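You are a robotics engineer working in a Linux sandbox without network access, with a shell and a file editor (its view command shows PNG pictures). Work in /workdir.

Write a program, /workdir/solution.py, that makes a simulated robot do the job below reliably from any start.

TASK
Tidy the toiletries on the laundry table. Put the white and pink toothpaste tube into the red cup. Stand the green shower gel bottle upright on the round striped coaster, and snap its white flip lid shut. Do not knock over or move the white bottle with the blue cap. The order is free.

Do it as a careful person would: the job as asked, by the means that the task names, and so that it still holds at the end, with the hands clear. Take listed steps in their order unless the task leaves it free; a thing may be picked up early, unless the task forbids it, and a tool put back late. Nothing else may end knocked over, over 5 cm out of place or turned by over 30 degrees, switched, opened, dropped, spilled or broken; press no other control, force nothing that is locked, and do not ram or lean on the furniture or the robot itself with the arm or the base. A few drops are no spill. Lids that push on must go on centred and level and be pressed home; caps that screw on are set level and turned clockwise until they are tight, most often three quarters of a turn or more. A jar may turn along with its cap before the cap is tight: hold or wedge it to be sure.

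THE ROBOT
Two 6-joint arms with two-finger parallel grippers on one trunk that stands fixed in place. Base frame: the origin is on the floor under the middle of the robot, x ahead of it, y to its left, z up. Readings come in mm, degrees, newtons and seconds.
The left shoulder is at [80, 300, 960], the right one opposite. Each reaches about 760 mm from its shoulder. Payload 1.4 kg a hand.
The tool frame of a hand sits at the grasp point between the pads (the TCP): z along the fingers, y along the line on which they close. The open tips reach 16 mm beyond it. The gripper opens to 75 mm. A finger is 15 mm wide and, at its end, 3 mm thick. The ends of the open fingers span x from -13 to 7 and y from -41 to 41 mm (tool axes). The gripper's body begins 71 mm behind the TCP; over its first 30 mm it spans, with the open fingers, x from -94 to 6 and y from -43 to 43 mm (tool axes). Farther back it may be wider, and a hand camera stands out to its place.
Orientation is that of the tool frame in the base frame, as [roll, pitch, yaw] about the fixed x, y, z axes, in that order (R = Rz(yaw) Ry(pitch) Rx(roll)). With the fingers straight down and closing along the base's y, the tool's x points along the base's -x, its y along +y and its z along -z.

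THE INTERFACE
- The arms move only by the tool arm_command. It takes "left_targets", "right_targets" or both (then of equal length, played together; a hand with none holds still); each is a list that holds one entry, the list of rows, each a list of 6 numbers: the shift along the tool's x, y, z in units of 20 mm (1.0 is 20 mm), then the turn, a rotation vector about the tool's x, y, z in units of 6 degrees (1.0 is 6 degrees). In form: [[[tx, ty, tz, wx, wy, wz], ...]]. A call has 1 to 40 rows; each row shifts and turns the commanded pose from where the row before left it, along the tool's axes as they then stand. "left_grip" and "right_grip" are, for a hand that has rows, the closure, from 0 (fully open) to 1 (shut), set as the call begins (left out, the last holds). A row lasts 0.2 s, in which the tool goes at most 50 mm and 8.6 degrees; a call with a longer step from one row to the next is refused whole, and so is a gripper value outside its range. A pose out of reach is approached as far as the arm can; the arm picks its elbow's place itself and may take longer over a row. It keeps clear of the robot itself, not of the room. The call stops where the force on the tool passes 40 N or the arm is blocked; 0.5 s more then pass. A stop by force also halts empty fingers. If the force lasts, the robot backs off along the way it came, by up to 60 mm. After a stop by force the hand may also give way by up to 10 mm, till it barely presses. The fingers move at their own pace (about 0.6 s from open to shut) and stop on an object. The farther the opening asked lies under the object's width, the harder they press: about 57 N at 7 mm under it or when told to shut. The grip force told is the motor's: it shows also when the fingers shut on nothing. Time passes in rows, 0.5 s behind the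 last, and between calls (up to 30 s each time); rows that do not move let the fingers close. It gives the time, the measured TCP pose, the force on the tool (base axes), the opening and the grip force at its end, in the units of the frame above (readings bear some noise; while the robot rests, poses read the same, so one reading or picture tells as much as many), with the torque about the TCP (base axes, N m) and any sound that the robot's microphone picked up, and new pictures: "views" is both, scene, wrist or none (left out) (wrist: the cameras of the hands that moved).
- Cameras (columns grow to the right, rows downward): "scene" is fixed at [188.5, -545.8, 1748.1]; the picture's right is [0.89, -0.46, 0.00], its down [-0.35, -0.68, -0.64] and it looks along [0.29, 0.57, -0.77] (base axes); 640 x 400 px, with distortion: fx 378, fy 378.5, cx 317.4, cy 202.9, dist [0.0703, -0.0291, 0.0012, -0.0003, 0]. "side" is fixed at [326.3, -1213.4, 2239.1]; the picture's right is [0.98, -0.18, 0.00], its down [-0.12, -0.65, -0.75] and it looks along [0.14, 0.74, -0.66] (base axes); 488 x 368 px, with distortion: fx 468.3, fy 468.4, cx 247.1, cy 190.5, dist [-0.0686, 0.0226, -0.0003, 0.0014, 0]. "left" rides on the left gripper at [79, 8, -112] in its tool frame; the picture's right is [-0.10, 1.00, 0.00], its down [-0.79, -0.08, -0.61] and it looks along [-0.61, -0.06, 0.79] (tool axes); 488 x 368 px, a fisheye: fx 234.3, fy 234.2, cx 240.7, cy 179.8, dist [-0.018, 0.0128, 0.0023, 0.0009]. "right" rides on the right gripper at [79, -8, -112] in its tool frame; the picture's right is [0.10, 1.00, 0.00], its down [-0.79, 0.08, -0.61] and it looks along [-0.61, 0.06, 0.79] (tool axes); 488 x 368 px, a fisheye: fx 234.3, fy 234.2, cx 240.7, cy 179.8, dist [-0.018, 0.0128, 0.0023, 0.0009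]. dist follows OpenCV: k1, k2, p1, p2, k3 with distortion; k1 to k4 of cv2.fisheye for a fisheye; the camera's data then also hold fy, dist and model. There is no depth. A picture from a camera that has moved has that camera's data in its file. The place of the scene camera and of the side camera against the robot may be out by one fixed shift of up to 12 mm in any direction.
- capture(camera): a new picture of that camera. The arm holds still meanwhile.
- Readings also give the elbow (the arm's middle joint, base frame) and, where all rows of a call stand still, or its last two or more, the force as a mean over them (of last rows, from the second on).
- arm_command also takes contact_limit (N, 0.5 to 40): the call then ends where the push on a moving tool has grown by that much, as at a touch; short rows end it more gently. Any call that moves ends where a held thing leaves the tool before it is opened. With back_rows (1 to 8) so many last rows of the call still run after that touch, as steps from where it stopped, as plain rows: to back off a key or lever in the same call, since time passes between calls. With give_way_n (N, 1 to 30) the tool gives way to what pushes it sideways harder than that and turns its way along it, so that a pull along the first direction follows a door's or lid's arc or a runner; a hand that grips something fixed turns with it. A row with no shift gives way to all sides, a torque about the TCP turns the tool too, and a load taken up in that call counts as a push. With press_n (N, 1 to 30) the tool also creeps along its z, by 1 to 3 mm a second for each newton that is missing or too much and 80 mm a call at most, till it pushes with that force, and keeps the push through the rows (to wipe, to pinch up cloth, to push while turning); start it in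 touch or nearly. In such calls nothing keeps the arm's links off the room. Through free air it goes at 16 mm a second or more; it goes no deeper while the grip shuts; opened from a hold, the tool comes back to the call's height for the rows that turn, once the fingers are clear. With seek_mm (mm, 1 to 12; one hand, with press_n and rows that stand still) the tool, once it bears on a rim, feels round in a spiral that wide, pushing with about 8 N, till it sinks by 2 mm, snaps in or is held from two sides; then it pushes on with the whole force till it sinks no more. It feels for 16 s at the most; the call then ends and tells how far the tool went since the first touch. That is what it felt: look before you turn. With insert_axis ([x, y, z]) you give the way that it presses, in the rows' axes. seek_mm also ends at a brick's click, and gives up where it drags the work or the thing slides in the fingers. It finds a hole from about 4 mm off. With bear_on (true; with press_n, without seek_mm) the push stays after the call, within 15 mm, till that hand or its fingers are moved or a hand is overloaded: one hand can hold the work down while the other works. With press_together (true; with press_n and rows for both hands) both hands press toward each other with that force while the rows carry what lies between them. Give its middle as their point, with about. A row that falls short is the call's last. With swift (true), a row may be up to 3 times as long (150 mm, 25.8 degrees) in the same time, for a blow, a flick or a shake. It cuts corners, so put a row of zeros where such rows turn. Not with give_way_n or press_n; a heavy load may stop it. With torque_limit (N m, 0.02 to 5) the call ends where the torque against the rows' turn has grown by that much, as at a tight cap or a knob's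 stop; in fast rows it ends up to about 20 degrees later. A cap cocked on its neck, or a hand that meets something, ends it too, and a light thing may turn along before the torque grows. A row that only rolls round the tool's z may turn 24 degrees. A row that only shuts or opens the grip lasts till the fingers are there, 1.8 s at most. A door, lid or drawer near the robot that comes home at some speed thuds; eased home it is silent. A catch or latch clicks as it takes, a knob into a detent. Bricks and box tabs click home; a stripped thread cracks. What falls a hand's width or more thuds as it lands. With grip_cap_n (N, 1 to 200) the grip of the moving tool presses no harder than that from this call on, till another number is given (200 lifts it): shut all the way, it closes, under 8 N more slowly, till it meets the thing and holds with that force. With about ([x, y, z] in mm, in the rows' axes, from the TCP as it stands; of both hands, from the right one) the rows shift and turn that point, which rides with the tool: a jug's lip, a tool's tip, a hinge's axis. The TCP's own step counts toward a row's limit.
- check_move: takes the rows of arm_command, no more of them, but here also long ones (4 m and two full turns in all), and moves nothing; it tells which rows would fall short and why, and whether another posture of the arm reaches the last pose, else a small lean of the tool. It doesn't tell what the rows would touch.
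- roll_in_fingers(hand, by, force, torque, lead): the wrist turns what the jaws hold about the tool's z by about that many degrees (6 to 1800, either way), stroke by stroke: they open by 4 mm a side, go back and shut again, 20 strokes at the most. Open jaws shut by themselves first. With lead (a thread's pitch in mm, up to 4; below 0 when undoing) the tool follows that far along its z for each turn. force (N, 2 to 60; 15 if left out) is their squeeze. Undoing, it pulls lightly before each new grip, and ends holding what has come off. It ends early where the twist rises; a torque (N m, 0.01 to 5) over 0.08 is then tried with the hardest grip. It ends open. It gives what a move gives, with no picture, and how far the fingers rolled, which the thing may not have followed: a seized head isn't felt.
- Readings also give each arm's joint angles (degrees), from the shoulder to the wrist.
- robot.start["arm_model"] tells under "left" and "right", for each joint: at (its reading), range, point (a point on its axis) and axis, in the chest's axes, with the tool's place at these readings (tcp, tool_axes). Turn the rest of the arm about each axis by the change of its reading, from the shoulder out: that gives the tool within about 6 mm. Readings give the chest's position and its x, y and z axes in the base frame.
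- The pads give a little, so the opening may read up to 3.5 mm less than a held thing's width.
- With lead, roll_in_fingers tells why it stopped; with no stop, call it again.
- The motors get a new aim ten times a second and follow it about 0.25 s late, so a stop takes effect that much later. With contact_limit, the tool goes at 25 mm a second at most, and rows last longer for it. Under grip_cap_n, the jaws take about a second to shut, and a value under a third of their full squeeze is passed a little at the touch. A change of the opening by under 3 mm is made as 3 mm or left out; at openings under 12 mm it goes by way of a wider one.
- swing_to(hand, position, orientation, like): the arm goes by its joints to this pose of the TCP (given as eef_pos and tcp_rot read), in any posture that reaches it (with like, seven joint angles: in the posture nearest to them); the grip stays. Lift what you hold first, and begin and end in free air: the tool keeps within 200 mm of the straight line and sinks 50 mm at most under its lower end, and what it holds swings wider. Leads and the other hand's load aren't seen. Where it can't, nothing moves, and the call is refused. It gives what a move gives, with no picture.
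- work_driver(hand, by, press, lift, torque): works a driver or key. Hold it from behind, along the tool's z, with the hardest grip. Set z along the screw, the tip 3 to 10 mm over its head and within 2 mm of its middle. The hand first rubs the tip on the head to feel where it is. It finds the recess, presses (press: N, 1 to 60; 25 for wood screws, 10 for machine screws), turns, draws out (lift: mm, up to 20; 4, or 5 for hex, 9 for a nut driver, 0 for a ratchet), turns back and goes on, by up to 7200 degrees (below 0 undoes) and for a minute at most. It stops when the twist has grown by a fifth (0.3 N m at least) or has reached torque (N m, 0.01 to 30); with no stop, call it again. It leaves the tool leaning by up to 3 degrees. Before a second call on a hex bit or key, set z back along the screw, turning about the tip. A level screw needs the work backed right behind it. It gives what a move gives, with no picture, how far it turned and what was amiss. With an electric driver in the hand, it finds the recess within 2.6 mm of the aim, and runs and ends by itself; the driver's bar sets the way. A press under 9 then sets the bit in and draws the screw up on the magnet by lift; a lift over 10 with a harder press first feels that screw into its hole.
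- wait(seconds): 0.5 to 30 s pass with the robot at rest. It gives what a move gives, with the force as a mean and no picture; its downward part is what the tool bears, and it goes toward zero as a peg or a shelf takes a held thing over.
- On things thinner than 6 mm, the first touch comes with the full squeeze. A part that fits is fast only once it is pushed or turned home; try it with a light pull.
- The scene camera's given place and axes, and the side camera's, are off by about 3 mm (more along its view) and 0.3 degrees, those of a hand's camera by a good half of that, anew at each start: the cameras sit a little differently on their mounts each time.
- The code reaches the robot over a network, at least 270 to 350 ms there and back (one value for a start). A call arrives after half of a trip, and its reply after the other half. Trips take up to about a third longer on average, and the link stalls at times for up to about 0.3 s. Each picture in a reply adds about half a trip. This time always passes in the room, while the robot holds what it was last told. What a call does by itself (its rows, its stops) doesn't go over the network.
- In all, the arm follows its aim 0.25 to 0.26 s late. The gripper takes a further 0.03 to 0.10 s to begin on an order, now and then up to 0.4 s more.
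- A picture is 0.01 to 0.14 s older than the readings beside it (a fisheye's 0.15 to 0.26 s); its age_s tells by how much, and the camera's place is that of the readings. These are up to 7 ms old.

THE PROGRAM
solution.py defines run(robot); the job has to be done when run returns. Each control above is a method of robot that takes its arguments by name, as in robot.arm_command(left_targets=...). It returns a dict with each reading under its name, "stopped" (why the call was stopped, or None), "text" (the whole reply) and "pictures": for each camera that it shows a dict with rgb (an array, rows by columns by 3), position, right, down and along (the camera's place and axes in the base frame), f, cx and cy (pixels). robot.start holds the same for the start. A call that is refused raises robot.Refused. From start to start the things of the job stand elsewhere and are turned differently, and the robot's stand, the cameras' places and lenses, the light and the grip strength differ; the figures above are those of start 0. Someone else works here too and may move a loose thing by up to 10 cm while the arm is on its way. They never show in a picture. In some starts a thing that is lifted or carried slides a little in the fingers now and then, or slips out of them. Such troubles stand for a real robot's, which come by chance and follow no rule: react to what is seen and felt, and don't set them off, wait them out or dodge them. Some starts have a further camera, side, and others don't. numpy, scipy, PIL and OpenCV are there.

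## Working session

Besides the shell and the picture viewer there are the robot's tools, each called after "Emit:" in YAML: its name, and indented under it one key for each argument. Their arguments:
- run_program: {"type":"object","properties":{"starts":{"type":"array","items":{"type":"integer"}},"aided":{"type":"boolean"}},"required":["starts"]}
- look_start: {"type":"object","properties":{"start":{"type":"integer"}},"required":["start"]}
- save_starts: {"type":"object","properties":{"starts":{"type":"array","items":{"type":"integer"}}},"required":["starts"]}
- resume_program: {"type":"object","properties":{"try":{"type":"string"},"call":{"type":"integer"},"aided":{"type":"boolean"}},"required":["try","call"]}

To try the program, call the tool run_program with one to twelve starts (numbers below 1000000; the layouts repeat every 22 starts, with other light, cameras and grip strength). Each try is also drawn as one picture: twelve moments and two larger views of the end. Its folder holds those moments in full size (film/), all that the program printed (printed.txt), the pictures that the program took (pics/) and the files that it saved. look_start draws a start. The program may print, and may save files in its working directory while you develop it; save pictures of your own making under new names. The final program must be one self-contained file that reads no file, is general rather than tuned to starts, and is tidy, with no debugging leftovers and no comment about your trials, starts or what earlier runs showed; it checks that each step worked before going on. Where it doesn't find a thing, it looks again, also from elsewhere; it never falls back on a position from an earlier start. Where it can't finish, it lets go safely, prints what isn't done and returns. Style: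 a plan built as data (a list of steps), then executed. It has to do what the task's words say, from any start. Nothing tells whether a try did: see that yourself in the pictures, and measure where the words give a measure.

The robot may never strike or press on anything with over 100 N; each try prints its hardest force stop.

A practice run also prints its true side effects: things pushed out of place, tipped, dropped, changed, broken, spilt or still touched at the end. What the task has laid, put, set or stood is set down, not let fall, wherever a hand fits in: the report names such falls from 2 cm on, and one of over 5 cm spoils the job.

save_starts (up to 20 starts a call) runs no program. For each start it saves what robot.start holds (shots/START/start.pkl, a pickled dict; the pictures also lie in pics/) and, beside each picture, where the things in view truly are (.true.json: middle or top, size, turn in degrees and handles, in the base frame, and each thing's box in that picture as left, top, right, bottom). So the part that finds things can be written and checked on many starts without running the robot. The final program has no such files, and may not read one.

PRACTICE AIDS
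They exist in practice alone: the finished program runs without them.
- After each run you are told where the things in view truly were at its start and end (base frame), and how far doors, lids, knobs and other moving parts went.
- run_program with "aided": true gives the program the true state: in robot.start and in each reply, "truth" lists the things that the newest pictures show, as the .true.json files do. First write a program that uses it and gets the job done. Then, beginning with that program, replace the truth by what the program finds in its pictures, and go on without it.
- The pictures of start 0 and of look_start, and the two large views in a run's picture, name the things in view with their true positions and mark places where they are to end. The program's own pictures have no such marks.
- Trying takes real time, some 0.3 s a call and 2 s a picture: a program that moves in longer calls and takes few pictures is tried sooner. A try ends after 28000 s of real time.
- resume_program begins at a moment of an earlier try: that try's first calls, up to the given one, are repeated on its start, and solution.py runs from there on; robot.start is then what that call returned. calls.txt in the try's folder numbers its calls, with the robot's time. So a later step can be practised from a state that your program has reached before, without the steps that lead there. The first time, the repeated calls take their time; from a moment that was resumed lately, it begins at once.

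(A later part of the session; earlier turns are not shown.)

```bash
cd /workdir; cat mk.sh; wc -l src/*.py; diff -r src_v6 src
```

```text
#!/bin/bash
# mk.sh            -> final program;   mk.sh dev/x.py -> library + experiment
cd /workdir
if [ -z "$1" ]; then cat src/[1-9]*.py > solution.py; else cat src/[1-9]*.py dev/xlib.py "$1" > solution.py; fi
python3 -c "
s=open('solution.py').read().rstrip()+'\n'; open('solution.py','w').write(s); compile(s,'solution.py','exec')"
  123 src/1_base.py
  188 src/2_things.py
  177 src/3_view.py
  223 src/4_arm.py
  251 src/5_world.py
  119 src/6_ways.py
  278 src/7_choices.py
  299 src/8_work.py
   36 src/9_plan.py
 1694 total
diff -r src_v6/1_base.py src/1_base.py
25a26,29
> class OutOfReach(Trouble):
>     """No arm can get at a thing as it now stands or lies."""
> 
> 
diff -r src_v6/3_view.py src/3_view.py
87c87,88
<         return np.linalg.norm(points - self.eye, axis=-1) / self.lens["f"]
---
>         """In mm. Close up, pixels count as coarser, lest one near edge outweigh all other views."""
>         return np.maximum(np.linalg.norm(points - self.eye, axis=-1) / self.lens["f"], 1.0)
diff -r src_v6/4_arm.py src/4_arm.py
16a17
> FINGER_MIDDLE = np.array([-3.0, 0, -8])         # a point between them
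diff -r src_v6/5_world.py src/5_world.py
133a134
>         lying = self.table_guesses(thing, postures[1:], LOOSE)
135,136c136,137
<                         self.table_guesses(thing, postures[1:], LOOSE),
<                         self.cup_guesses(thing, range(0, 180, 30))):
---
>                         itertools.islice(lying, 14), self.cup_guesses(thing, range(0, 180, 30)),
>                         lying if before is None else []):
170c171
<         """Poses from these groups, at the places where the thing's colours best fit the pictures."""
---
>         """Poses from these groups, at the places where the thing's colours fit the pictures, best first."""
178c179
<             for _ in range(4 if len(groups) == 1 else 1):
---
>             for _ in range(4 if len(groups) == 1 else 2):
183c184
<         for value, place, group in peaks[:7]:
---
>         for value, place, group in peaks:
diff -r src_v6/7_choices.py src/7_choices.py
7a8
> RAKE_LIFT = 45.0                                        # from this high the fingers go behind a lying thing
83a85,88
> def palm_gap(thing, tools):
>     return (thing.distance(placed(tools, HAND_BALLS[:, :3])) - HAND_BALLS[:, 3]).min(1)
> 
> 
100c105
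<     palm = (thing.distance(placed(tools, HAND_BALLS[:, :3])) - HAND_BALLS[:, 3]).min(1)
---
>     palm = palm_gap(thing, tools)
167,170c172,176
<     """The arm and the pose of least cost, from (arm, poses, costs) for each arm."""
<     arm, poses, cost = min(options, key=lambda option: option[2].min(initial=np.inf))
<     if cost.min(initial=np.inf) == np.inf:
<         raise Trouble("no arm reaches it")
---
>     """The arm and the pose of least cost, from options of the form (arm, poses, costs)."""
>     options = [option for option in options if np.isfinite(option[2]).any()]
>     if not options:
>         raise OutOfReach("no arm reaches it")
>     arm, poses, cost = min(options, key=lambda option: option[2].min())
197a204,247
> 
> 
> def dragged(thing, height, strokes):
>     """Poses of a lying thing after its point at this height is led along level strokes.
> 
>     It trails behind that point, held back where most of its weight bears on the table.
>     """
>     spot, lever = apply(thing.pose, height * UP), height - thing.kind["middle"] - 10
>     lag = (bearing(strokes) - bearing(thing.pose[:3, 2]) + 180) % 360 - 180
>     fading = np.exp(-np.linalg.norm(strokes, axis=1) * lever / (lever ** 2 + 40 ** 2))
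>     swing = lag - 2 * np.arctan(np.tan(lag * RAD / 2) * fading) / RAD
>     return pose(spot + strokes, turn("z", swing[:, None])) @ shifted(thing.pose, -spot)
> 
> 
> def rakes(room, thing):
>     """Strokes of the shut fingers that draw a lying thing nearer or into the open, and their costs.
> 
>     A stroke is the tool's first pose, its last pose, and the thing's pose after it.
>     """
>     aside, dip, roll, side, askew, length = grid(range(-60, 61, 15), (23, 30, 37, 45, 60, 75),
>                                                  range(-80, 81, 40), (-1, 1), range(-50, 51, 25), (35, 70))
>     for arm, height in itertools.product(room.world.arms.values(), (12, 35, 60, 90, 120)):
>         spot, (wide, deep) = apply(thing.pose, height * UP), SHAPES[thing.kind["parts"][0]].half(height)
>         axes = pointing(bearing(spot - arm.base) + aside, dip) @ turn("z", roll[:, None])
>         out = side[:, None] * unit(np.cross(axes[:, :, 2], thing.pose[:3, 2]))
>         radius = np.hypot(wide * (out @ thing.pose[:3, 0]), deep * (out @ thing.pose[:3, 1]))
>         touch = pose(spot + (radius + 9)[:, None] * out - axes @ FINGER_MIDDLE, axes)
>         touch = backed(touch, np.maximum((TABLE + 6 - touch[:, 2, 3]) / np.sin(dip * RAD) + 16, 0)[:, None])
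>         strokes = turn("z", (bearing(-out) + askew)[:, None])[:, :, 0] * length[:, None]
>         ways = np.array([shifted(touch, 12 * unit(out * [1, 1, 0])), shifted(touch, strokes - 3 * UP)])
>         ways = np.concatenate([ways, shifted(ways, RAKE_LIFT * UP)])
>         leeway = arm.leeway(ways).min(0)
>         k = np.flatnonzero((out[:, 2] > -0.1) & (out[:, 2] < 0.9) & (leeway > 1.5))
>         if not len(k):
>             continue
>         ways, after = ways[:, k], np.array([dragged(thing, height, part * strokes[k]) for part in (0.5, 1)])
>         skins = placed(after, thing.skin())
>         gaps = np.min([other.distance(skins) for other in room.world.known if other is not thing], (0, -1))
>         gap = np.minimum(room.clearance(arm, ways, 0, ignore=thing).min(0), palm_gap(thing, ways[0]))
>         middle = skins[1].mean(1)
>         cost = (np.linalg.norm(middle - HANDY, axis=1) + 60 * ramp(gaps[1], 40, 0) + abs(askew[k]) / 4
>                 + 40 * ramp(out[k, 2], 0.6, 0.9) + tightness(leeway[k], gap) / 2 + detour(arm.pose, ways[2]))
>         good = (gaps.min(0) > -4) & (middle[:, 0] > room.low[0])
>         yield arm, np.stack([*ways[:2], after[1]], 1), np.where(good, cost, np.inf)
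diff -r src_v6/8_work.py src/8_work.py
183c183
<             raise Trouble(f"no arm can take the {thing.name}")
---
>             raise OutOfReach(f"no arm can take the {thing.name}")
209a210,227
>     def rake(self, thing):
>         """Draws a lying thing along the table with the shut fingers."""
>         def choose():
>             if not thing.lies:
>                 raise Trouble(f"the {thing.name} isn't lying after all")
>             arm, stroke = cheapest(rakes(self.room, thing))
>             return arm, shifted(stroke[0], RAKE_LIFT * UP), stroke
> 
>         arm, (first, last, after) = self.approach(choose, [thing], opening=0)
>         arm.move([first], stride=8)
>         arm.settle(first, within=3)
>         arm.send([last], stride=6)
>         thing.pose = after
>         self.world.forget(thing, LOOSE)
>         arm.move([shifted(arm.pose, RAKE_LIFT * UP)], stride=10)
>         self.world.look(arm)
>         self.survey()
> 
243c261,266
<         arm = self.hoist(thing) if self.needs_hoisting(thing) else self.take_up(thing, goals)
---
>         try:
>             arm = self.hoist(thing) if self.needs_hoisting(thing) else self.take_up(thing, goals)
>         except OutOfReach:
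>             if not thing.lies:
>                 raise
>             return self.rake(thing)
diff -r src_v6/9_plan.py src/9_plan.py
7c7
<     Step("have the gel bottle upright for its lid", ["bottle"], 4,
---
>     Step("have the gel bottle upright for its lid", ["bottle"], 6,
11c11
<     Step("stand the gel bottle on the coaster", ["bottle", "coaster"], 10,
---
>     Step("stand the gel bottle on the coaster", ["bottle", "coaster"], 14,
13c13
<     Step("put the toothpaste tube into the cup", ["tube", "cup"], 10,
---
>     Step("put the toothpaste tube into the cup", ["tube", "cup"], 14,
```

```bash
cd /workdir; cat src/1_base.py src/2_things.py
```

```text
"""Tidy the toiletries: shut the gel bottle's lid, stand it on the coaster, put the tube in the cup.

The things are found by fitting their known shapes to the edges in all pictures at once; the
same fit tells how far the cameras and the arms' joints are off. Units: mm, degrees, newtons.
A pose is a 4 x 4 matrix in the base frame.
"""
import itertools
from collections import Counter, namedtuple
from contextlib import suppress

import cv2
import numpy as np
from scipy.sparse.csgraph import dijkstra
from scipy.spatial.distance import cdist
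from scipy.spatial.transform import Rotation

TABLE = 900.0                                   # height of the table top
UP = np.array([0.0, 0.0, 1.0])
RAD = np.pi / 180


class Trouble(Exception):
    """An attempt at a step didn't work; the step may be tried anew."""


class OutOfReach(Trouble):
    """No arm can get at a thing as it now stands or lies."""


# ---------------------------------------------------------------- geometry

def unit(v):
    return v / (np.linalg.norm(v, axis=-1, keepdims=True) + 1e-12)


def ramp(v, zero, one):
    return np.clip((v - zero) / (one - zero), 0, 1)


def turn(axes, degrees):
    return Rotation.from_euler(axes, degrees, degrees=True).as_matrix()


def pose(place=(0, 0, 0), axes=np.eye(3)):
    """A pose, or a stack of them."""
    place, axes = np.asarray(place, float), np.asarray(axes, float)
    T = np.zeros(np.broadcast_shapes(place.shape[:-1], axes.shape[:-2]) + (4, 4))
    T[..., :3, :3], T[..., :3, 3], T[..., 3, 3] = axes, place, 1
    return T


def inverse(T):
    back = np.swapaxes(T[..., :3, :3], -1, -2)
    return pose(-(back @ T[..., :3, 3:])[..., 0], back)


def apply(T, points):
    return np.asarray(points, float) @ T[:3, :3].T + T[:3, 3]


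def placed(poses, points):
    """The same points in each of a stack of poses."""
    return points @ np.swapaxes(poses[..., :3, :3], -1, -2) + poses[..., None, :3, 3]


def shifted(T, by):
    return pose(T[..., :3, 3] + by, T[..., :3, :3])


def backed(T, by):
    """T drawn back along its own z."""
    return shifted(T, -by * T[..., :3, 2])


def nudged(T, step):
    """T shifted by step[:3] and turned about its own origin by step[3:] (radians)."""
    return pose(T[..., :3, 3] + step[:3], Rotation.from_rotvec(step[3:]).as_matrix() @ T[..., :3, :3])


def difference(T, origin):
    """The step that nudges origin into T."""
    return np.r_[T[:3, 3] - origin[:3, 3],
                 Rotation.from_matrix(T[:3, :3] @ origin[:3, :3].T).as_rotvec()]


def effort(poses, others):
    """A length that stands for the shift and the turn between poses."""
    cosine = ((poses[..., :3, :3] * others[..., :3, :3]).sum((-1, -2)) - 1) / 2
    return np.hypot(np.linalg.norm(poses[..., :3, 3] - others[..., :3, 3], axis=-1),
                    150 * np.arccos(np.clip(cosine, -1, 1)))


def between(start, end, stride, swing, least=1):
    """Evenly spaced poses after start, up to and with end."""
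    step = difference(end, start)
    count = int(max(np.linalg.norm(step[:3]) / stride, np.linalg.norm(step[3:]) / RAD / swing)) + least
    part = np.arange(1, count + 1)[:, None] / count
    return pose(start[:3, 3] + part * step[:3],
                Rotation.from_rotvec(part * step[3:]).as_matrix() @ start[:3, :3])


def pointing(heading, dip):
    """Tool axes: fingers toward the heading, dipped below level, closing sideways."""
    a, d = np.broadcast_arrays(np.radians(heading), np.radians(dip))
    z = np.stack([np.cos(a) * np.cos(d), np.sin(a) * np.cos(d), -np.sin(d)], -1)
    y = np.stack([-np.sin(a), np.cos(a), 0 * a], -1)
    return np.stack([np.cross(y, z), y, z], -1)


def grid(*ranges):
    """All combinations of these values, as one flat array for each."""
    return [values.ravel() for values in np.meshgrid(*ranges, indexing="ij")]


def bearing(v):
    return np.degrees(np.arctan2(v[..., 1], v[..., 0]))


def spread(*sigmas):
    """Variances from three lengths and three angles."""
    return (np.array(sigmas, float) * [1, 1, 1, RAD, RAD, RAD]) ** 2


# ---------------------------------------------------------------- the things

WHITE, GREEN, RED, GLAZE, PINK, SEAM, BLUE, DARK, MOTLEY, STRIPED = range(10)


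class Shape:
    """A body lofted through rings (height, half width, half depth), with painted patches.

    A patch is (colour, from height, to height, from angle, to angle). MOTLEY and STRIPED faces
    show no edge that can be relied on.
    """

    def __init__(self, rings, colour, patches=(), power=2.0):
        self.rings, self.power = np.array(rings, float), power
        self.low, self.high, self.radius = rings[0][0], rings[-1][0], self.rings[:, 1:].max()
        marks = np.unique(np.r_[self.rings[:, 0], [z for p in patches for z in p[1:3]]])
        levels = [np.linspace(a, b, int((b - a) / 5) + 1, endpoint=False)
                  for a, b in zip(marks, marks[1:])]
        levels = np.concatenate([[self.low], *levels, [self.high, self.high]])
        angles = np.unique(np.r_[np.arange(0, 360, 7.5), [a % 360 for p in patches for a in p[3:]]])
        wide, deep = self.half(levels)
        wide[[0, -1]] = deep[[0, -1]] = 0
        c, s = np.cos(angles * RAD), np.sin(angles * RAD)
        r = (abs(c) ** power + abs(s) ** power) ** (-1 / power)
        here = np.stack([np.outer(wide, r * c), np.outer(deep, r * s), np.outer(levels, 1 + 0 * r)], -1)
        onward = np.roll(here, -1, 1)

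        area = np.cross(onward[1:] - here[:-1], here[1:] - onward[:-1]).reshape(-1, 3) / 2
        self.area, self.normal = np.linalg.norm(area, axis=1), unit(area)
        self.centre = ((here[1:] + here[:-1] + onward[1:] + onward[:-1]) / 4).reshape(-1, 3)
        self.colour = np.full(len(area), colour)
        around = np.tile(angles + np.diff(np.r_[angles, 360]) / 2, len(levels) - 1)
        for paint, z0, z1, a0, a1 in patches:
            within = (z0 <= self.centre[:, 2]) & (self.centre[:, 2] <= z1)
            self.colour[within & ((around - a0) % 360 < a1 - a0)] = paint

        faces = np.arange(len(area)).reshape(len(levels) - 1, -1)
        self.sides = (np.r_[faces[1:-1].ravel(), faces[:-1].ravel()],
                      np.r_[np.roll(faces, 1, 1)[1:-1].ravel(), faces[1:].ravel()])
        tails = np.concatenate([here[1:-2], here[1:-1]]).reshape(-1, 3)
        heads = np.concatenate([here[2:-1], onward[1:-1]]).reshape(-1, 3)
        self.middle, self.edge = (tails + heads) / 2, heads - tails
        some = np.linspace(1, len(levels) - 2, len(levels) // 5 + 2).astype(int)
        self.skin = here[some, ::6].reshape(-1, 3)

    def half(self, z):
        return (np.interp(z, self.rings[:, 0], self.rings[:, 1]),
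                np.interp(z, self.rings[:, 0], self.rings[:, 2]))

    def outline(self, eye):
        """The edges that show from the eye: points, outward normals, inner colours, lengths."""
        ray = unit(eye - self.middle)
        n1, n2 = (self.normal[side] for side in self.sides)
        c1, c2 = (self.colour[side] for side in self.sides)
        d1, d2 = (n1 * ray).sum(1), (n2 * ray).sum(1)
        rim = (d1 > 0) != (d2 > 0)
        border = (np.minimum(d1, d2) > 0.3) & ((c1 == WHITE) != (c2 == WHITE))
        first = np.where(rim, d1 > 0, c1 != WHITE)
        colour = np.where(first, c1, c2)
        k = np.flatnonzero((rim | border) & (colour < MOTLEY))
        across = np.cross(self.edge[k], ray[k])
        onward = self.centre[self.sides[1][k]] - self.centre[self.sides[0][k]]
        sign = np.sign((across * onward).sum(1)) * np.where(first[k], 1, -1)
        out = np.where(rim[k, None], abs(d2[k, None]) * n1[k] + abs(d1[k, None]) * n2[k],
                       across * sign[:, None])
        return self.middle[k], unit(out), colour[k], np.linalg.norm(across, axis=1)

    def hides(self, eye, points):
        """Which of the points lie behind or in this body, seen from the eye."""
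        ray = eye - points + 1e-6
        flat = (ray[:, :2] ** 2).sum(1)
        nearest, half = -(points[:, :2] * ray[:, :2]).sum(1) / flat, self.radius / np.sqrt(flat)
        ends = np.sort((np.array([[self.low], [self.high]]) - points[:, 2]) / ray[:, 2], axis=0)
        enter = np.maximum(np.maximum(nearest - half, ends[0]), 0)
        leave = np.minimum(np.minimum(nearest + half, ends[1]), 1)
        hidden = leave > enter
        along = np.linspace(enter[hidden], leave[hidden], 15, axis=1)
        p = points[hidden, None] + along[..., None] * ray[hidden, None]
        wide, deep = self.half(p[..., 2])
        hidden[hidden] = ((abs(p[..., 0]) / (wide + 0.5)) ** self.power
                          + (abs(p[..., 1]) / np.maximum(deep + 0.5, 3)) ** self.power < 1).any(1)
        return hidden

    def distance(self, points):
        x, y, z = np.moveaxis(points, -1, 0)
        wide, deep = self.half(z)
        side = np.hypot(np.maximum(abs(x) - wide + deep, 0), y) - deep
        end = np.maximum(self.low - z, z - self.high)
        return np.where((side > 0) & (end > 0), np.hypot(side, end), np.maximum(side, end))


SHAPES = {
    "gel": Shape([(0, 29.5, 17.5), (4, 33, 19.8), (21, 33.2, 21), (35, 33.4, 21.3), (50, 32.2, 20.7),
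                  (65, 29.8, 19.2), (80, 31.2, 20.2), (95, 33.2, 20.5), (110, 33.5, 20.3),
                  (122, 32.6, 19.8), (131, 28.3, 17.2), (140, 23.7, 16.4), (148, 19.2, 16.4),
                  (155, 15.8, 15.6), (163, 14.4, 14)],
                 GREEN, [(WHITE, 21, 95, 35, 145), (WHITE, 17, 105.5, 212, 328)], power=2.6),
    "collar": Shape([(161, 19.3, 19.3), (174.8, 19.3, 19.3)], WHITE),
    "lid": Shape([(175, 19, 19), (184.4, 19, 19)], WHITE),
    "tube": Shape([(0, 17.2, 17.2), (22, 17, 17), (38, 17.8, 17.8), (55, 18.6, 17.5), (70, 19.7, 16),
                   (85, 21.6, 13.3), (100, 23.3, 9.9), (120, 25.6, 4.5), (140, 27.4, 1.2),
                   (165, 27.9, 0.9)],
                  WHITE, [(PINK, 22, 38, 0, 360), (SEAM, 160.7, 165, 0, 360),
                          (PINK, 38, 63, 196, 344), (MOTLEY, 63, 82, 196, 344),
                          (PINK, 38, 63, 78, 101), (MOTLEY, 63, 82, 78, 101)]),
    "cup": Shape([(0, 29, 29), (12, 32.8, 32.8), (25, 38.2, 38.2), (40, 39.4, 39.4),
                  (60, 39.8, 39.8), (89.5, 42.3, 42.3)], GLAZE, [(RED, 84, 89.5, 0, 360)]),
    "coaster": Shape([(0, 57.2, 57.2), (7.9, 57.2, 57.2), (8, 44, 44), (8.1, 26, 26)],
                     DARK, [(STRIPED, 8, 8.1, 0, 360)]),
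    "cleaner": Shape([(0, 38, 38), (150, 38, 38), (180, 20, 20), (193, 17, 17)], MOTLEY),
    "cap": Shape([(191.7, 19.4, 19.4), (213.6, 19.4, 19.4)], BLUE),
}
COASTER_TOP, CUP_RIM = 8.0, 89.5
HINGE = np.array([0, 19.5, 177.0])              # of the flip lid; its axis is the bottle's x


def circle(radius, height, colour, weight, count=8):
    return [(radius * np.cos(a), radius * np.sin(a), height, colour, weight / count)
            for a in np.arange(count) * 2 * np.pi / count]


# For each thing: its parts; clues (x, y, z, colour, weight) for finding it in a picture; the
# turns to try when it stands; and, if it can fall over, its roll, height and slope as it lies.
KINDS = {
    "cup": dict(parts=["cup"], turns=[0],
                clues=circle(22, 25, RED, 0.5, 4) + circle(30, 75, RED, 0.5, 4)
                + circle(75, 45, RED, -1)),
    "cleaner": dict(parts=["cleaner", "cap"], turns=[0],
                    clues=circle(8, 203, BLUE, 0.8, 4) + circle(50, 203, BLUE, -0.8, 4)
                    + [(0, 0, 150, WHITE, 0.2)]),
    "bottle": dict(parts=["gel", "collar", "lid"], turns=range(0, 360, 45), lying=[(0, 21, 0), (90, 33, 0)],
                   weight=2.6, middle=75, lying_grips=(170,), squeeze=45,
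                   clues=[(0, 0, z, GREEN, 0.25) for z in (2, 114, 130, 145)]
                   + [(0, 0, z, GREEN, -0.5) for z in (-45, 200)]),
    "coaster": dict(parts=["coaster"], turns=[0],
                    clues=circle(15, 8, STRIPED, 0.3, 4) + circle(38, 8, STRIPED, 0.7, 12)
                    + circle(80, 0, STRIPED, -1, 12)),
    "tube": dict(parts=["tube"], turns=range(0, 360, 45), lying=[(0, 19, 6)],
                 weight=1.3, middle=55, lying_grips=(80, 25), squeeze=14,
                 clues=circle(15, 30, PINK, 1.0, 6) + [(0, 0, 163, PINK, 0.5)]
                 + [(0, 0, z, WHITE, 0.1) for z in (105, 135)]
                 + [(0, 0, z, PINK, -0.4) for z in (-30, 110, 195)]
                 + circle(38, 30, PINK, -1.6)),
}


class Thing:
    def __init__(self, name):
        self.name, self.kind = name, KINDS[name]
        self.pose = None                        # of the middle of its foot, z along its axis
        self.taken_from = None                  # its place when it was last gripped
        self.lid = None                         # the lid's angle, once it has been seen
        self.seen = 0                           # the last look's verdict on that pose

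    @property
    def place(self):
        return self.pose[:3, 3]

    @property
    def lean(self):
        return np.degrees(np.arccos(np.clip(self.pose[2, 2], -1, 1)))

    @property
    def lies(self):
        return self.lean > 40

    def parts(self):
        for part in self.kind["parts"]:
            if part != "lid":
                yield SHAPES[part], self.pose
            elif self.lid is not None:
                yield SHAPES[part], self.pose @ pose(HINGE, turn("x", -self.lid)) @ pose(-HINGE)

    def skin(self):
        """Points spread over its surface, in its own frame."""
        return np.concatenate([apply(inverse(self.pose) @ T, shape.skin) for shape, T in self.parts()])

    def distance(self, points):
        return np.min([shape.distance(apply(inverse(T), points)) for shape, T in self.parts()], 0)

    def postures(self):
        """The ways in which it can rest on the table, at x = y = 0, in groups that look alike."""
        yield [pose(TABLE * UP, turn("z", yaw)) for yaw in self.kind["turns"]]
        for (roll, height, slope), yaw in itertools.product(self.kind.get("lying", ()), range(0, 360, 20)):
            yield [pose((TABLE + height) * UP, turn("zxz", [roll + flip, 90 + slope, yaw]))
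                   for flip in (0, 180)]
```

```bash
cd /workdir; cat src/3_view.py src/4_arm.py
```

```text
# ---------------------------------------------------------------- pictures

TELLING = (GREEN, RED, GLAZE, PINK, SEAM, BLUE, STRIPED)    # colours that tell a thing from what is round it
# How much of an edge of each colour is usually found. The cup's glaze mirrors the table.
CRISPNESS = {WHITE: 0.45, GREEN: 0.65, RED: 0.9, GLAZE: 0.28, PINK: 0.47, SEAM: 0.47, BLUE: 0.9, DARK: 0.62}


def told_pose(picture):
    axes = np.column_stack([picture[k] for k in ("right", "down", "along")])
    return pose(picture["position"], Rotation.from_matrix(axes).as_matrix())


class View:
    """One picture, sorted into colours, with its camera's pose and the arms that may be in its way."""

    def __init__(self, picture, camera, arms):
        self.lens, self.pose = picture, camera
        self.balls, self.radii = map(np.concatenate, zip(*(arm.balls(arm.pose, arm.opening) for arm in arms)))
        self.balls, self.radii = self.balls[self.radii > 20], self.radii[self.radii > 20]

        rgb = np.asarray(picture["rgb"], np.float32)
        some = rgb[::3, ::3].reshape(-1, 3)
        light = some.mean(1)
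        pale = (np.ptp(some, axis=1) < 0.35 * some.max(1)) & (light >= np.percentile(light, 55))
        white = np.median(some[pale], 0) if pale.any() else np.float32(180)
        self.rgb = cv2.GaussianBlur(rgb / white, (0, 0), 0.6)
        top = self.rgb.max(-1)
        r, g, b = np.moveaxis(self.rgb, -1, 0) / (top + 0.06)
        vivid = np.ptp(self.rgb, axis=-1) / (top + 0.06)
        green, blue = ramp(g - np.maximum(r, b), 0.15, 0.35), ramp(b - np.maximum(r, g), 0.15, 0.35)
        red = ramp(r - g, 0.35, 0.5) * ramp(b - g, 0.08, 0.02)
        pink = (ramp(r - g, 0.08, 0.2) * ramp(r - g, 0.62, 0.52)
                * ramp((b - g + 0.02) / (abs(r - g) + 0.05), -0.1, 0.2))
        self.colours = {
            WHITE: ramp(top, 0.3, 0.42) * ramp(vivid, 0.25, 0.12),
            GREEN: green,
            RED: red,
            GLAZE: red,
            PINK: pink,
            SEAM: pink,
            BLUE: blue,
            DARK: ramp(top, 0.55, 0.35) * (1 - np.maximum(green, blue)),
            STRIPED: np.maximum(self.stripes(2.5), self.stripes(6)),
        }
        self.blurred = {colour: cv2.blur(share, (3, 3)) for colour, share in self.colours.items()}
        self.blurred[PINK] = cv2.dilate(pink, np.ones((3, 3), np.uint8))
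        hands = ramp(top, 0.33, 0.25) * ramp(vivid, 0.45, 0.3)
        cabinet = ramp(g - b, 0.17, 0.22) * ramp(r - g, 0.1, 0.15) * ramp(r - g, 0.5, 0.42)
        self.blind = np.maximum(hands, cv2.morphologyEx(cabinet, cv2.MORPH_OPEN, np.ones((9, 9), np.uint8)))

    def stripes(self, blur):
        """Where the picture is full of contrast and, on the whole, of a warm brown."""
        mean = cv2.GaussianBlur(self.rgb, (0, 0), blur)
        top = mean.max(-1) + 0.06
        r, g, b = np.moveaxis(mean, -1, 0) / top
        contrast = cv2.GaussianBlur(np.linalg.norm(self.rgb - mean, axis=-1), (0, 0), blur) / top
        return (ramp(abs(r - g - 0.21), 0.14, 0.08) * ramp(abs(g - b - 0.17), 0.13, 0.07)
                * ramp(contrast, 0.08, 0.13))

    @property
    def eye(self):
        return self.pose[:3, 3]

    def pixels(self, points):
        x, y, z = np.moveaxis((points - self.eye) @ self.pose[:3, :3], -1, 0)
        k = self.lens["dist"]
        if self.lens["model"] == "fisheye":
            r = np.hypot(x, y) + 1e-9
            angle = np.arctan2(r, z)
            gain = angle * np.polyval([k[3], k[2], k[1], k[0], 1], angle ** 2) / r
            u, v, outside = x * gain, y * gain, angle > 1.1
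        else:
            x, y = x / np.maximum(z, 1), y / np.maximum(z, 1)
            r2 = x * x + y * y
            gain = np.polyval([k[4], k[1], k[0], 1], r2)
            u = x * gain + 2 * k[2] * x * y + k[3] * (r2 + 2 * x * x)
            v = y * gain + 2 * k[3] * x * y + k[2] * (r2 + 2 * y * y)
            outside = r2 > 1.6
        uv = np.stack([self.lens["f"] * u + self.lens["cx"], self.lens["fy"] * v + self.lens["cy"]], -1)
        return np.where(outside[..., None], -99, uv).astype(np.float32)

    @staticmethod
    def read(image, pixels, outside=0):
        return cv2.remap(image, pixels[..., 0], pixels[..., 1], cv2.INTER_LINEAR, borderValue=outside)

    def pixel_size(self, points):
        """In mm. Close up, pixels count as coarser, lest one near edge outweigh all other views."""
        return np.maximum(np.linalg.norm(points - self.eye, axis=-1) / self.lens["f"], 1.0)

    def shows(self, points, things=(), own=None):
        """Which of the points lie in the picture, hidden neither by the things nor by an arm."""
        uv = self.pixels(points)
        free = ((uv > 1) & (uv < np.array(self.rgb.shape[1::-1]) - 2)).all(1)
        ray = points - self.eye
        along = np.clip((self.balls - self.eye) @ ray.T / (ray ** 2).sum(1), 0, 1)
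        miss = np.linalg.norm(self.eye + along[..., None] * ray - self.balls[:, None], axis=-1)
        free &= (miss > self.radii[:, None]).all(0)
        for shape, T in (part for thing in things for part in thing.parts()):
            if shape is not own and free.any():
                back = inverse(T)
                free[free] = ~shape.hides(apply(back, self.eye), apply(back, points[free]))
        return free

    def edges(self, thing, things, reach, only=None):
        """Looks for the thing's edges within reach pixels of where its pose puts them.

        Gives the points, their outward normals, and for each: by how many pixels the picture's
        edge lies farther out, how sure that is, its length in pixels as far as it shows, and how
        sure such an edge usually is.
        """
        found = []
        for shape, T in thing.parts():
            if only in (None, shape):
                points, out, colour, length = shape.outline(apply(inverse(T), self.eye))
                points, out = apply(T, points), out @ T[:3, :3].T
                keep = (colour != WHITE) | (reach <= 4)
                keep[keep] = self.shows(points[keep], things, shape)
                found.append((points[keep], out[keep], colour[keep], length[keep]))
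        points, out, colour, length = map(np.concatenate, zip(*found))
        if not len(points):
            return points, out, length, length, length, length
        size = self.pixel_size(points)
        ladder = np.arange(-reach - 2, reach + 2.1, 0.5)
        uv = self.pixels(points[:, None] + ladder[:, None] * (out * size[:, None])[:, None])
        rgb, blind = self.read(self.rgb, uv), self.read(self.blind, uv, 1)
        own, usual = np.zeros_like(blind), np.zeros(len(points))
        for c in np.unique(colour):
            own[colour == c], usual[colour == c] = self.read(self.colours[c], uv[colour == c]), CRISPNESS[c]

        white = (colour == WHITE)[:, None]
        step = np.linalg.norm(rgb[:, 5:-3] - rgb[:, 3:-5], axis=-1)
        sure = (np.maximum(own[:, 1:-7], own[:, 2:-6])
                * np.where(white, 1, 1 - np.minimum(own[:, 7:-1], own[:, 8:]))
                * (1 - np.maximum(blind[:, 7:-1], blind[:, 8:]))
                * np.where(white, 0.6 * ramp(step, 0.012, 0.07), ramp(step, 0.03, 0.12)))
        sure = sure[:, 1:-1] * (step[:, 1:-1] >= step[:, :-2]) * (step[:, 1:-1] > step[:, 2:])
        ladder, n = ladder[5:-5], np.arange(len(points))
        best = np.argmax(sure * np.sqrt(step[:, 1:-1]) / (1 + (1.5 * ladder / reach) ** 2), 1)
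        a, b, c = (step[n, best + i] for i in range(3))
        off = ladder[best] + 0.25 * np.clip((a - c) / np.minimum(a - 2 * b + c, -1e-9), -1, 1)
        shown = 1 - blind[:, blind.shape[1] // 2 + 3]
        return points, out, off, sure[n, best], length / size * shown, usual

    def match(self, thing, things, only=None):
        """Pixels of the thing's outline that the picture bears out, and how many it should."""
        points, _, off, sure, length, usual = self.edges(thing, things, 3, only)
        slack = np.hypot(0.8, 1.0 / self.pixel_size(points))
        return np.array([length @ (sure * np.exp(-0.5 * (off / slack) ** 2)), length @ usual])

    def colour_match(self, thing, things):
        """Pixels of the thing's coloured faces that have their colour, and all that should show."""
        sums = np.zeros(2)
        for shape, T in thing.parts():
            facing = (shape.normal * unit(apply(inverse(T), self.eye) - shape.centre)).sum(1)
            k = np.flatnonzero((facing > 0.3) & np.isin(shape.colour, TELLING))[::3]
            k = k[self.shows(apply(T, shape.centre[k]), things, shape)]
            if len(k):
                points = apply(T, shape.centre[k])
                uv = self.pixels(points)[None]
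                area = 3 * shape.area[k] * facing[k] / self.pixel_size(points) ** 2
                area = area * (1 - self.read(self.blind, uv, 1)[0])
                due = np.where(shape.colour[k] == SEAM, 0.35, 1)    # so thin a line comes out pale
                sums += area @ self.read(self.colours[shape.colour[k[0]]], uv)[0], area @ due
        return sums


def edge_equations(view, thing, things, reach):
    """What the view says about the thing: normal equations over the steps of both poses."""
    points, out, off, sure, length, _ = view.edges(thing, things, reach)
    size = view.pixel_size(points)
    weight = (sure * np.minimum(length, 6) / 12 / (0.5 ** 2 + (0.5 / size) ** 2)
              / (1 + (off / (0.3 * reach)) ** 2) * min(1, (4 / reach) ** 2))
    slope = np.c_[out, np.cross(points - thing.place, out),
                  -out, -np.cross(points - view.eye, out)] / size[:, None]
    return slope.T @ (slope * weight[:, None]), slope.T @ (weight * off)


# ---------------------------------------------------------------- the arms

BASES = {"left": np.array([60.0, 300, 960]), "right": np.array([60.0, -300, 960])}
SHOULDER, UPPER_ARM, FOREARM, WRIST_LINK = 20.0, 264.0, 252.2, 74.0
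ELBOW_BEND = 13.76 * RAD                        # the elbow's reading when the arm is straight
WRIST_TO_TCP = np.array([44.0, 0, 166.4])
JOINT_RANGES = np.array([[-100, -88, 21.5, -87.5, -87.5, -117], [100, 118, 175, 87.5, 87.5, 117]]) * RAD
ROOM_WORTH = np.array([1, 1, 0.6, 1, 1, 1])     # near the stretch, the elbow's degrees add little reach
STIFFNESS = np.array([80, 80, 80, 10, 10, 10]) * 1000.0         # of the joints, N mm a radian
MOST_WIND_UP = 16 * RAD                         # about the most that a joint keeps up for long
LINK_RADIUS = 40.0
FRICTION = 0.3 * RAD                            # a joint stops about this short of its command
STICKS_WITHIN = 40.0                            # near the stretch, the tool may stick this far off
FULLY_OPEN = 75.0
FINGERTIP = np.array([6.0, 0, 16])              # the lowest edge of the shut fingers
FINGER_FLANK = np.array([7.0, 0, 2])            # a point on their flat underside
FINGER_MIDDLE = np.array([-3.0, 0, -8])         # a point between them
OPEN_TIPS = np.array([(x, y, 16.0) for x in (-13, 7) for y in (-41, 41)])

# Balls (x, y, z, radius) that cover a finger (y counted from its pad) and the rest of the hand.
FINGER_BALLS = np.array([(-3, 2, 9, 9), (-6, 6, -8, 11), (-7, 11, -28, 13), (-28, 9, -28, 12),
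                         (-8, 16, -52, 15), (-35, 16, -52, 15), (-60, 15, -55, 15), (-82, 15, -58, 14)])
HAND_BALLS = np.array([(x, y, -88, 22) for x in (-14, -44, -74) for y in (-23, 23)]
                      + [(-44, 0, z, 34) for z in (-125, -165, -205)]
                      + [(20, 0, -125, 12), (50, 0, -125, 12), (87, 0, -124, 23)])


def joint_angles(side, T):
    """Joint angles (radians) for poses of the tool; out of reach, the arm is straight."""
    wrist = T[..., :3, 3] - T[..., :3, :3] @ WRIST_TO_TCP - BASES[side]
    x, z = T[..., :3, 0], T[..., :3, 2]
    ahead = unit(wrist * [1, 1, 0])
    sideways = np.arcsin(np.clip((z * np.cross(UP, ahead)).sum(-1), -1, 1))
    pitch = (np.arctan2((z * ahead).sum(-1), z[..., 2]) + np.pi / 3) % (2 * np.pi) - np.pi / 3
    out = (wrist * ahead).sum(-1) - SHOULDER - WRIST_LINK * np.sin(pitch)
    high = wrist[..., 2] - WRIST_LINK * np.cos(pitch)
    far = np.hypot(out, high)

    def corner(a, b, opposite):
        return np.arccos(np.clip((a * a + b * b - opposite ** 2) / (2 * a * b), -1, 1))

    shoulder = np.arctan2(out, high) - corner(UPPER_ARM, far, FOREARM)
    elbow = np.pi - corner(UPPER_ARM, FOREARM, far) + ELBOW_BEND
    unrolled = ahead * np.cos(pitch)[..., None] - UP * np.sin(pitch)[..., None]
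    roll = np.arctan2((x * np.cross(z, unrolled)).sum(-1), (x * unrolled).sum(-1))
    angles = [bearing(ahead) * RAD, shoulder, elbow, pitch - shoulder - elbow, sideways, roll]
    return np.stack(angles, -1)


def skeleton(side, angles):
    """For joint angles: a point on each joint's axis, the axes, and the tool's pose."""
    heading, shoulder, elbow, nod, sideways, roll = np.moveaxis(angles, -1, 0)[..., None]
    ahead = np.concatenate([np.cos(heading), np.sin(heading), 0 * heading], -1)
    across = np.cross(UP, ahead)

    def along(pitch):
        return ahead * np.sin(pitch) + UP * np.cos(pitch)

    pitch = shoulder + elbow + nod
    points = list(itertools.accumulate([
        BASES[side] + 0 * ahead, SHOULDER * ahead, UPPER_ARM * along(shoulder),
        FOREARM * along(shoulder + elbow - ELBOW_BEND), WRIST_LINK * along(pitch), 0 * ahead]))
    z = along(pitch) * np.cos(sideways) + across * np.sin(sideways)
    unrolled = along(pitch + np.pi / 2)
    x = unrolled * np.cos(roll) + np.cross(z, unrolled) * np.sin(roll)
    axes = np.stack([x, np.cross(z, x), z], -1)
    return (np.stack(points, -2), np.stack([UP + 0 * z, across, across, across, -unrolled, z], -2),
            pose(points[-1] + axes @ WRIST_TO_TCP, axes))


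def links(points):
    """Middles of balls along the upper arm and the forearm."""
    part = np.linspace(0, 1, 6)[:, None]
    return np.concatenate([points[..., i, None, :] * (1 - part) + points[..., i + 1, None, :] * part
                           for i in (1, 2)], -2)


def levers(side, T, point):
    """The torque on each joint for each newton that this point of the tool lifts."""
    points, axes, _ = skeleton(side, joint_angles(side, T))
    place = T[..., :3, :3] @ point + T[..., :3, 3]
    return np.cross(axes, place[..., None, :] - points)[..., 2]


class Arm:
    """One arm. Its poses are true ones: the readings with the estimated errors taken out."""

    def __init__(self, robot, side):
        self.robot, self.side, self.base = robot, side, BASES[side]
        self.home = pose(self.base * [1, 0.83, 1] + [195, 0, 165], pointing(-self.base[1] / 14, 50))
        self.errors = np.zeros(9)               # offsets of the six joints, then a fixed shift
        self.rest = np.zeros(6)                 # what these left unexplained at the last look
        self.held, self.grip = None, None       # the thing in the hand and its pose in the tool
        self.lift = 0.0                         # upward force that the command is set to exert
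        self.clicked = False                    # whether a click has been heard
        self.adrift = False                     # whether a stop has left the command only roughly known
        self.take(robot.start)
        self.command = self.reading             # the pose that the arm was last told to take
        self.mount = inverse(self.reading) @ told_pose(robot.start["pictures"][side])

    def take(self, reply):
        self.reply = reply
        self.reading = pose(reply[self.side + "_eef_pos"], turn("xyz", reply[self.side + "_tcp_rot"]))
        self.opening = reply[self.side + "_opening"]
        self.clicked |= "click" in str(reply.get("heard"))

    def model(self):
        angles = joint_angles(self.side, self.reading) + self.errors[:6]
        points, axes, tool = skeleton(self.side, angles)
        return points + self.errors[6:], axes, shifted(tool, self.errors[6:])

    def first_doubt(self):
        """Covariance of the errors: the wrist is degrees off, yet the tool's first place is good."""
        points, axes, tool = self.model()
        mix = np.diag(np.r_[np.array([0.6, 0.6, 0.7, 2.6, 2.2, 2.6]) * RAD, 2.5, 2.5, 2.5])
        mix[6:, :6] = -np.cross(axes, tool[:3, 3] - points).T @ mix[:6, :6]
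        return mix @ mix.T

    @property
    def pose(self):
        return nudged(self.model()[2], self.rest)

    @property
    def weight(self):
        return self.held.kind["weight"] if self.held else 0.0

    def angles_for(self, T, lift=0.0):
        """The joint angles to ask for so that the tool truly comes to T, exerting this lift.

        The joints are springs: they have to be wound up by the torque that they are to give.
        """
        point = FINGERTIP if self.held is None else apply(self.grip, self.held.kind["middle"] * UP)
        T = shifted(nudged(T, -self.rest), -self.errors[6:])
        return (joint_angles(self.side, T) - self.errors[:6]
                + lift * levers(self.side, T, point) / STIFFNESS)

    def leeway(self, T, lift=0.0):
        """For poses of the tool: the least room that is left in any joint, in degrees."""
        angles = self.angles_for(T, lift)
        room = np.minimum(angles - JOINT_RANGES[0], JOINT_RANGES[1] - angles) / RAD
        return (room * ROOM_WORTH).min(-1)

    def balls(self, T, opening):
        """For poses of the tool: middles and radii of balls that cover the arm, from the tips back."""
        finger = FINGER_BALLS + [0, opening / 2, 0, 0]
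        hand = np.r_[np.c_[finger, finger * [1, -1, 1, 1]].reshape(-1, 4), HAND_BALLS]
        points, axes, _ = skeleton(self.side, joint_angles(self.side, T))
        motor = points[..., 4:5, :] + 68 * axes[..., 4:5, :]
        middles = np.concatenate([placed(T, hand[:, :3]), motor, links(points)], -2)
        return middles, np.r_[hand[:, 3], np.full(middles.shape[-2] - len(hand), LINK_RADIUS)]

    def send(self, way, stride=25.0, lift=None, trim=None, **options):
        """Sends the tool through these poses, while the lift changes evenly to a new one.

        Gives the reason if the move ended early.
        """
        poses = [self.pose]
        for goal in way:
            poses += list(between(poses[-1], goal, stride, stride / 4))
        lift = self.weight if lift is None else lift
        poses += [poses[-1]] * (int(abs(lift - self.lift) / 2) + 2 - len(poses))
        lifts = np.linspace(self.lift, lift, len(poses))[:, None]
        angles = self.angles_for(np.array(poses), lifts)
        if trim is None:
            trim = np.clip(angles[-1] - angles[max(len(angles) - 3, 0)], -FRICTION, FRICTION)
        self.lift = lift
        return self.play(skeleton(self.side, np.clip(angles[1:] + trim, *JOINT_RANGES))[2], **options)

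    def play(self, aims, still=1, opening=None, **options):
        """Leads the command through these poses, in rows; gives the reason if that ended early."""
        poses = [self.command]
        for aim in aims:
            poses += list(between(poses[-1], aim, 45, 8))
        poses = np.array(poses + [poses[-1]] * still)
        steps = inverse(poses[:-1]) @ poses[1:]
        twists = Rotation.from_matrix(steps[:, :3, :3]).as_rotvec(degrees=True)
        rows = np.c_[steps[:, :3, 3] / 20, twists / 6].round(6).tolist()
        if opening is not None:
            options[self.side + "_grip"] = float(np.clip(1 - opening / FULLY_OPEN, 0, 1))
        for first in range(0, len(rows), 40):
            reply = self.robot.arm_command(**{self.side + "_targets": [rows[first:first + 40]]}, **options)
            self.take(reply)
            if reply["stopped"] or "out of reach" in reply["text"]:
                self.lift, self.adrift = 0.0 if reply["stopped"] else self.lift, True
                self.command = skeleton(self.side, self.angles_for(self.pose, self.lift))[2]
                return reply["stopped"] or "a pose is out of reach"
        self.command = poses[-1]
        return None

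    def move(self, way, **options):
        """Like send, but a stop is trouble, unless the soft arm has merely stuck close to its goal."""
        stopped = self.send(way, **options)
        if stopped and not ("blocked" in stopped and effort(self.pose, way[-1]) < STICKS_WITHIN):
            raise Trouble(f"the {self.side} arm stopped: {stopped}")

    def shove(self, T, force):
        """Pushes down at T for a moment, harder than the arm will for long."""
        peak = skeleton(self.side, np.clip(self.angles_for(T, -force), *JOINT_RANGES))[2]
        self.play([peak, peak, self.command], still=2)

    def anchor(self):
        """In free air after a stop: gives the arm its command outright, so that it is known again."""
        if self.adrift:
            with suppress(self.robot.Refused):
                angles = Rotation.from_matrix(self.command[:3, :3]).as_euler("xyz", degrees=True)
                self.take(self.robot.swing_to(hand=self.side, position=self.command[:3, 3].tolist(),
                                              orientation=angles.tolist(),
                                              like=list(self.reply[self.side + "_joint angles"])))
                self.adrift = bool(self.reply["stopped"])

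    def settle(self, goal, within=2.0):
        """Takes out what friction has left between the tool, in free air, and its goal."""
        for _ in range(3):
            if effort(self.pose, goal) > within:
                lag = self.angles_for(goal) - self.angles_for(self.pose)
                told = joint_angles(self.side, self.command) - self.angles_for(goal, self.lift)
                self.move([goal], trim=np.clip(told + 0.8 * lag, -4 * FRICTION, 4 * FRICTION))

    def fingers(self, opening, **options):
        """Opens or shuts the fingers while the arm stands still."""
        self.play([], still=5, opening=opening, **options)
```

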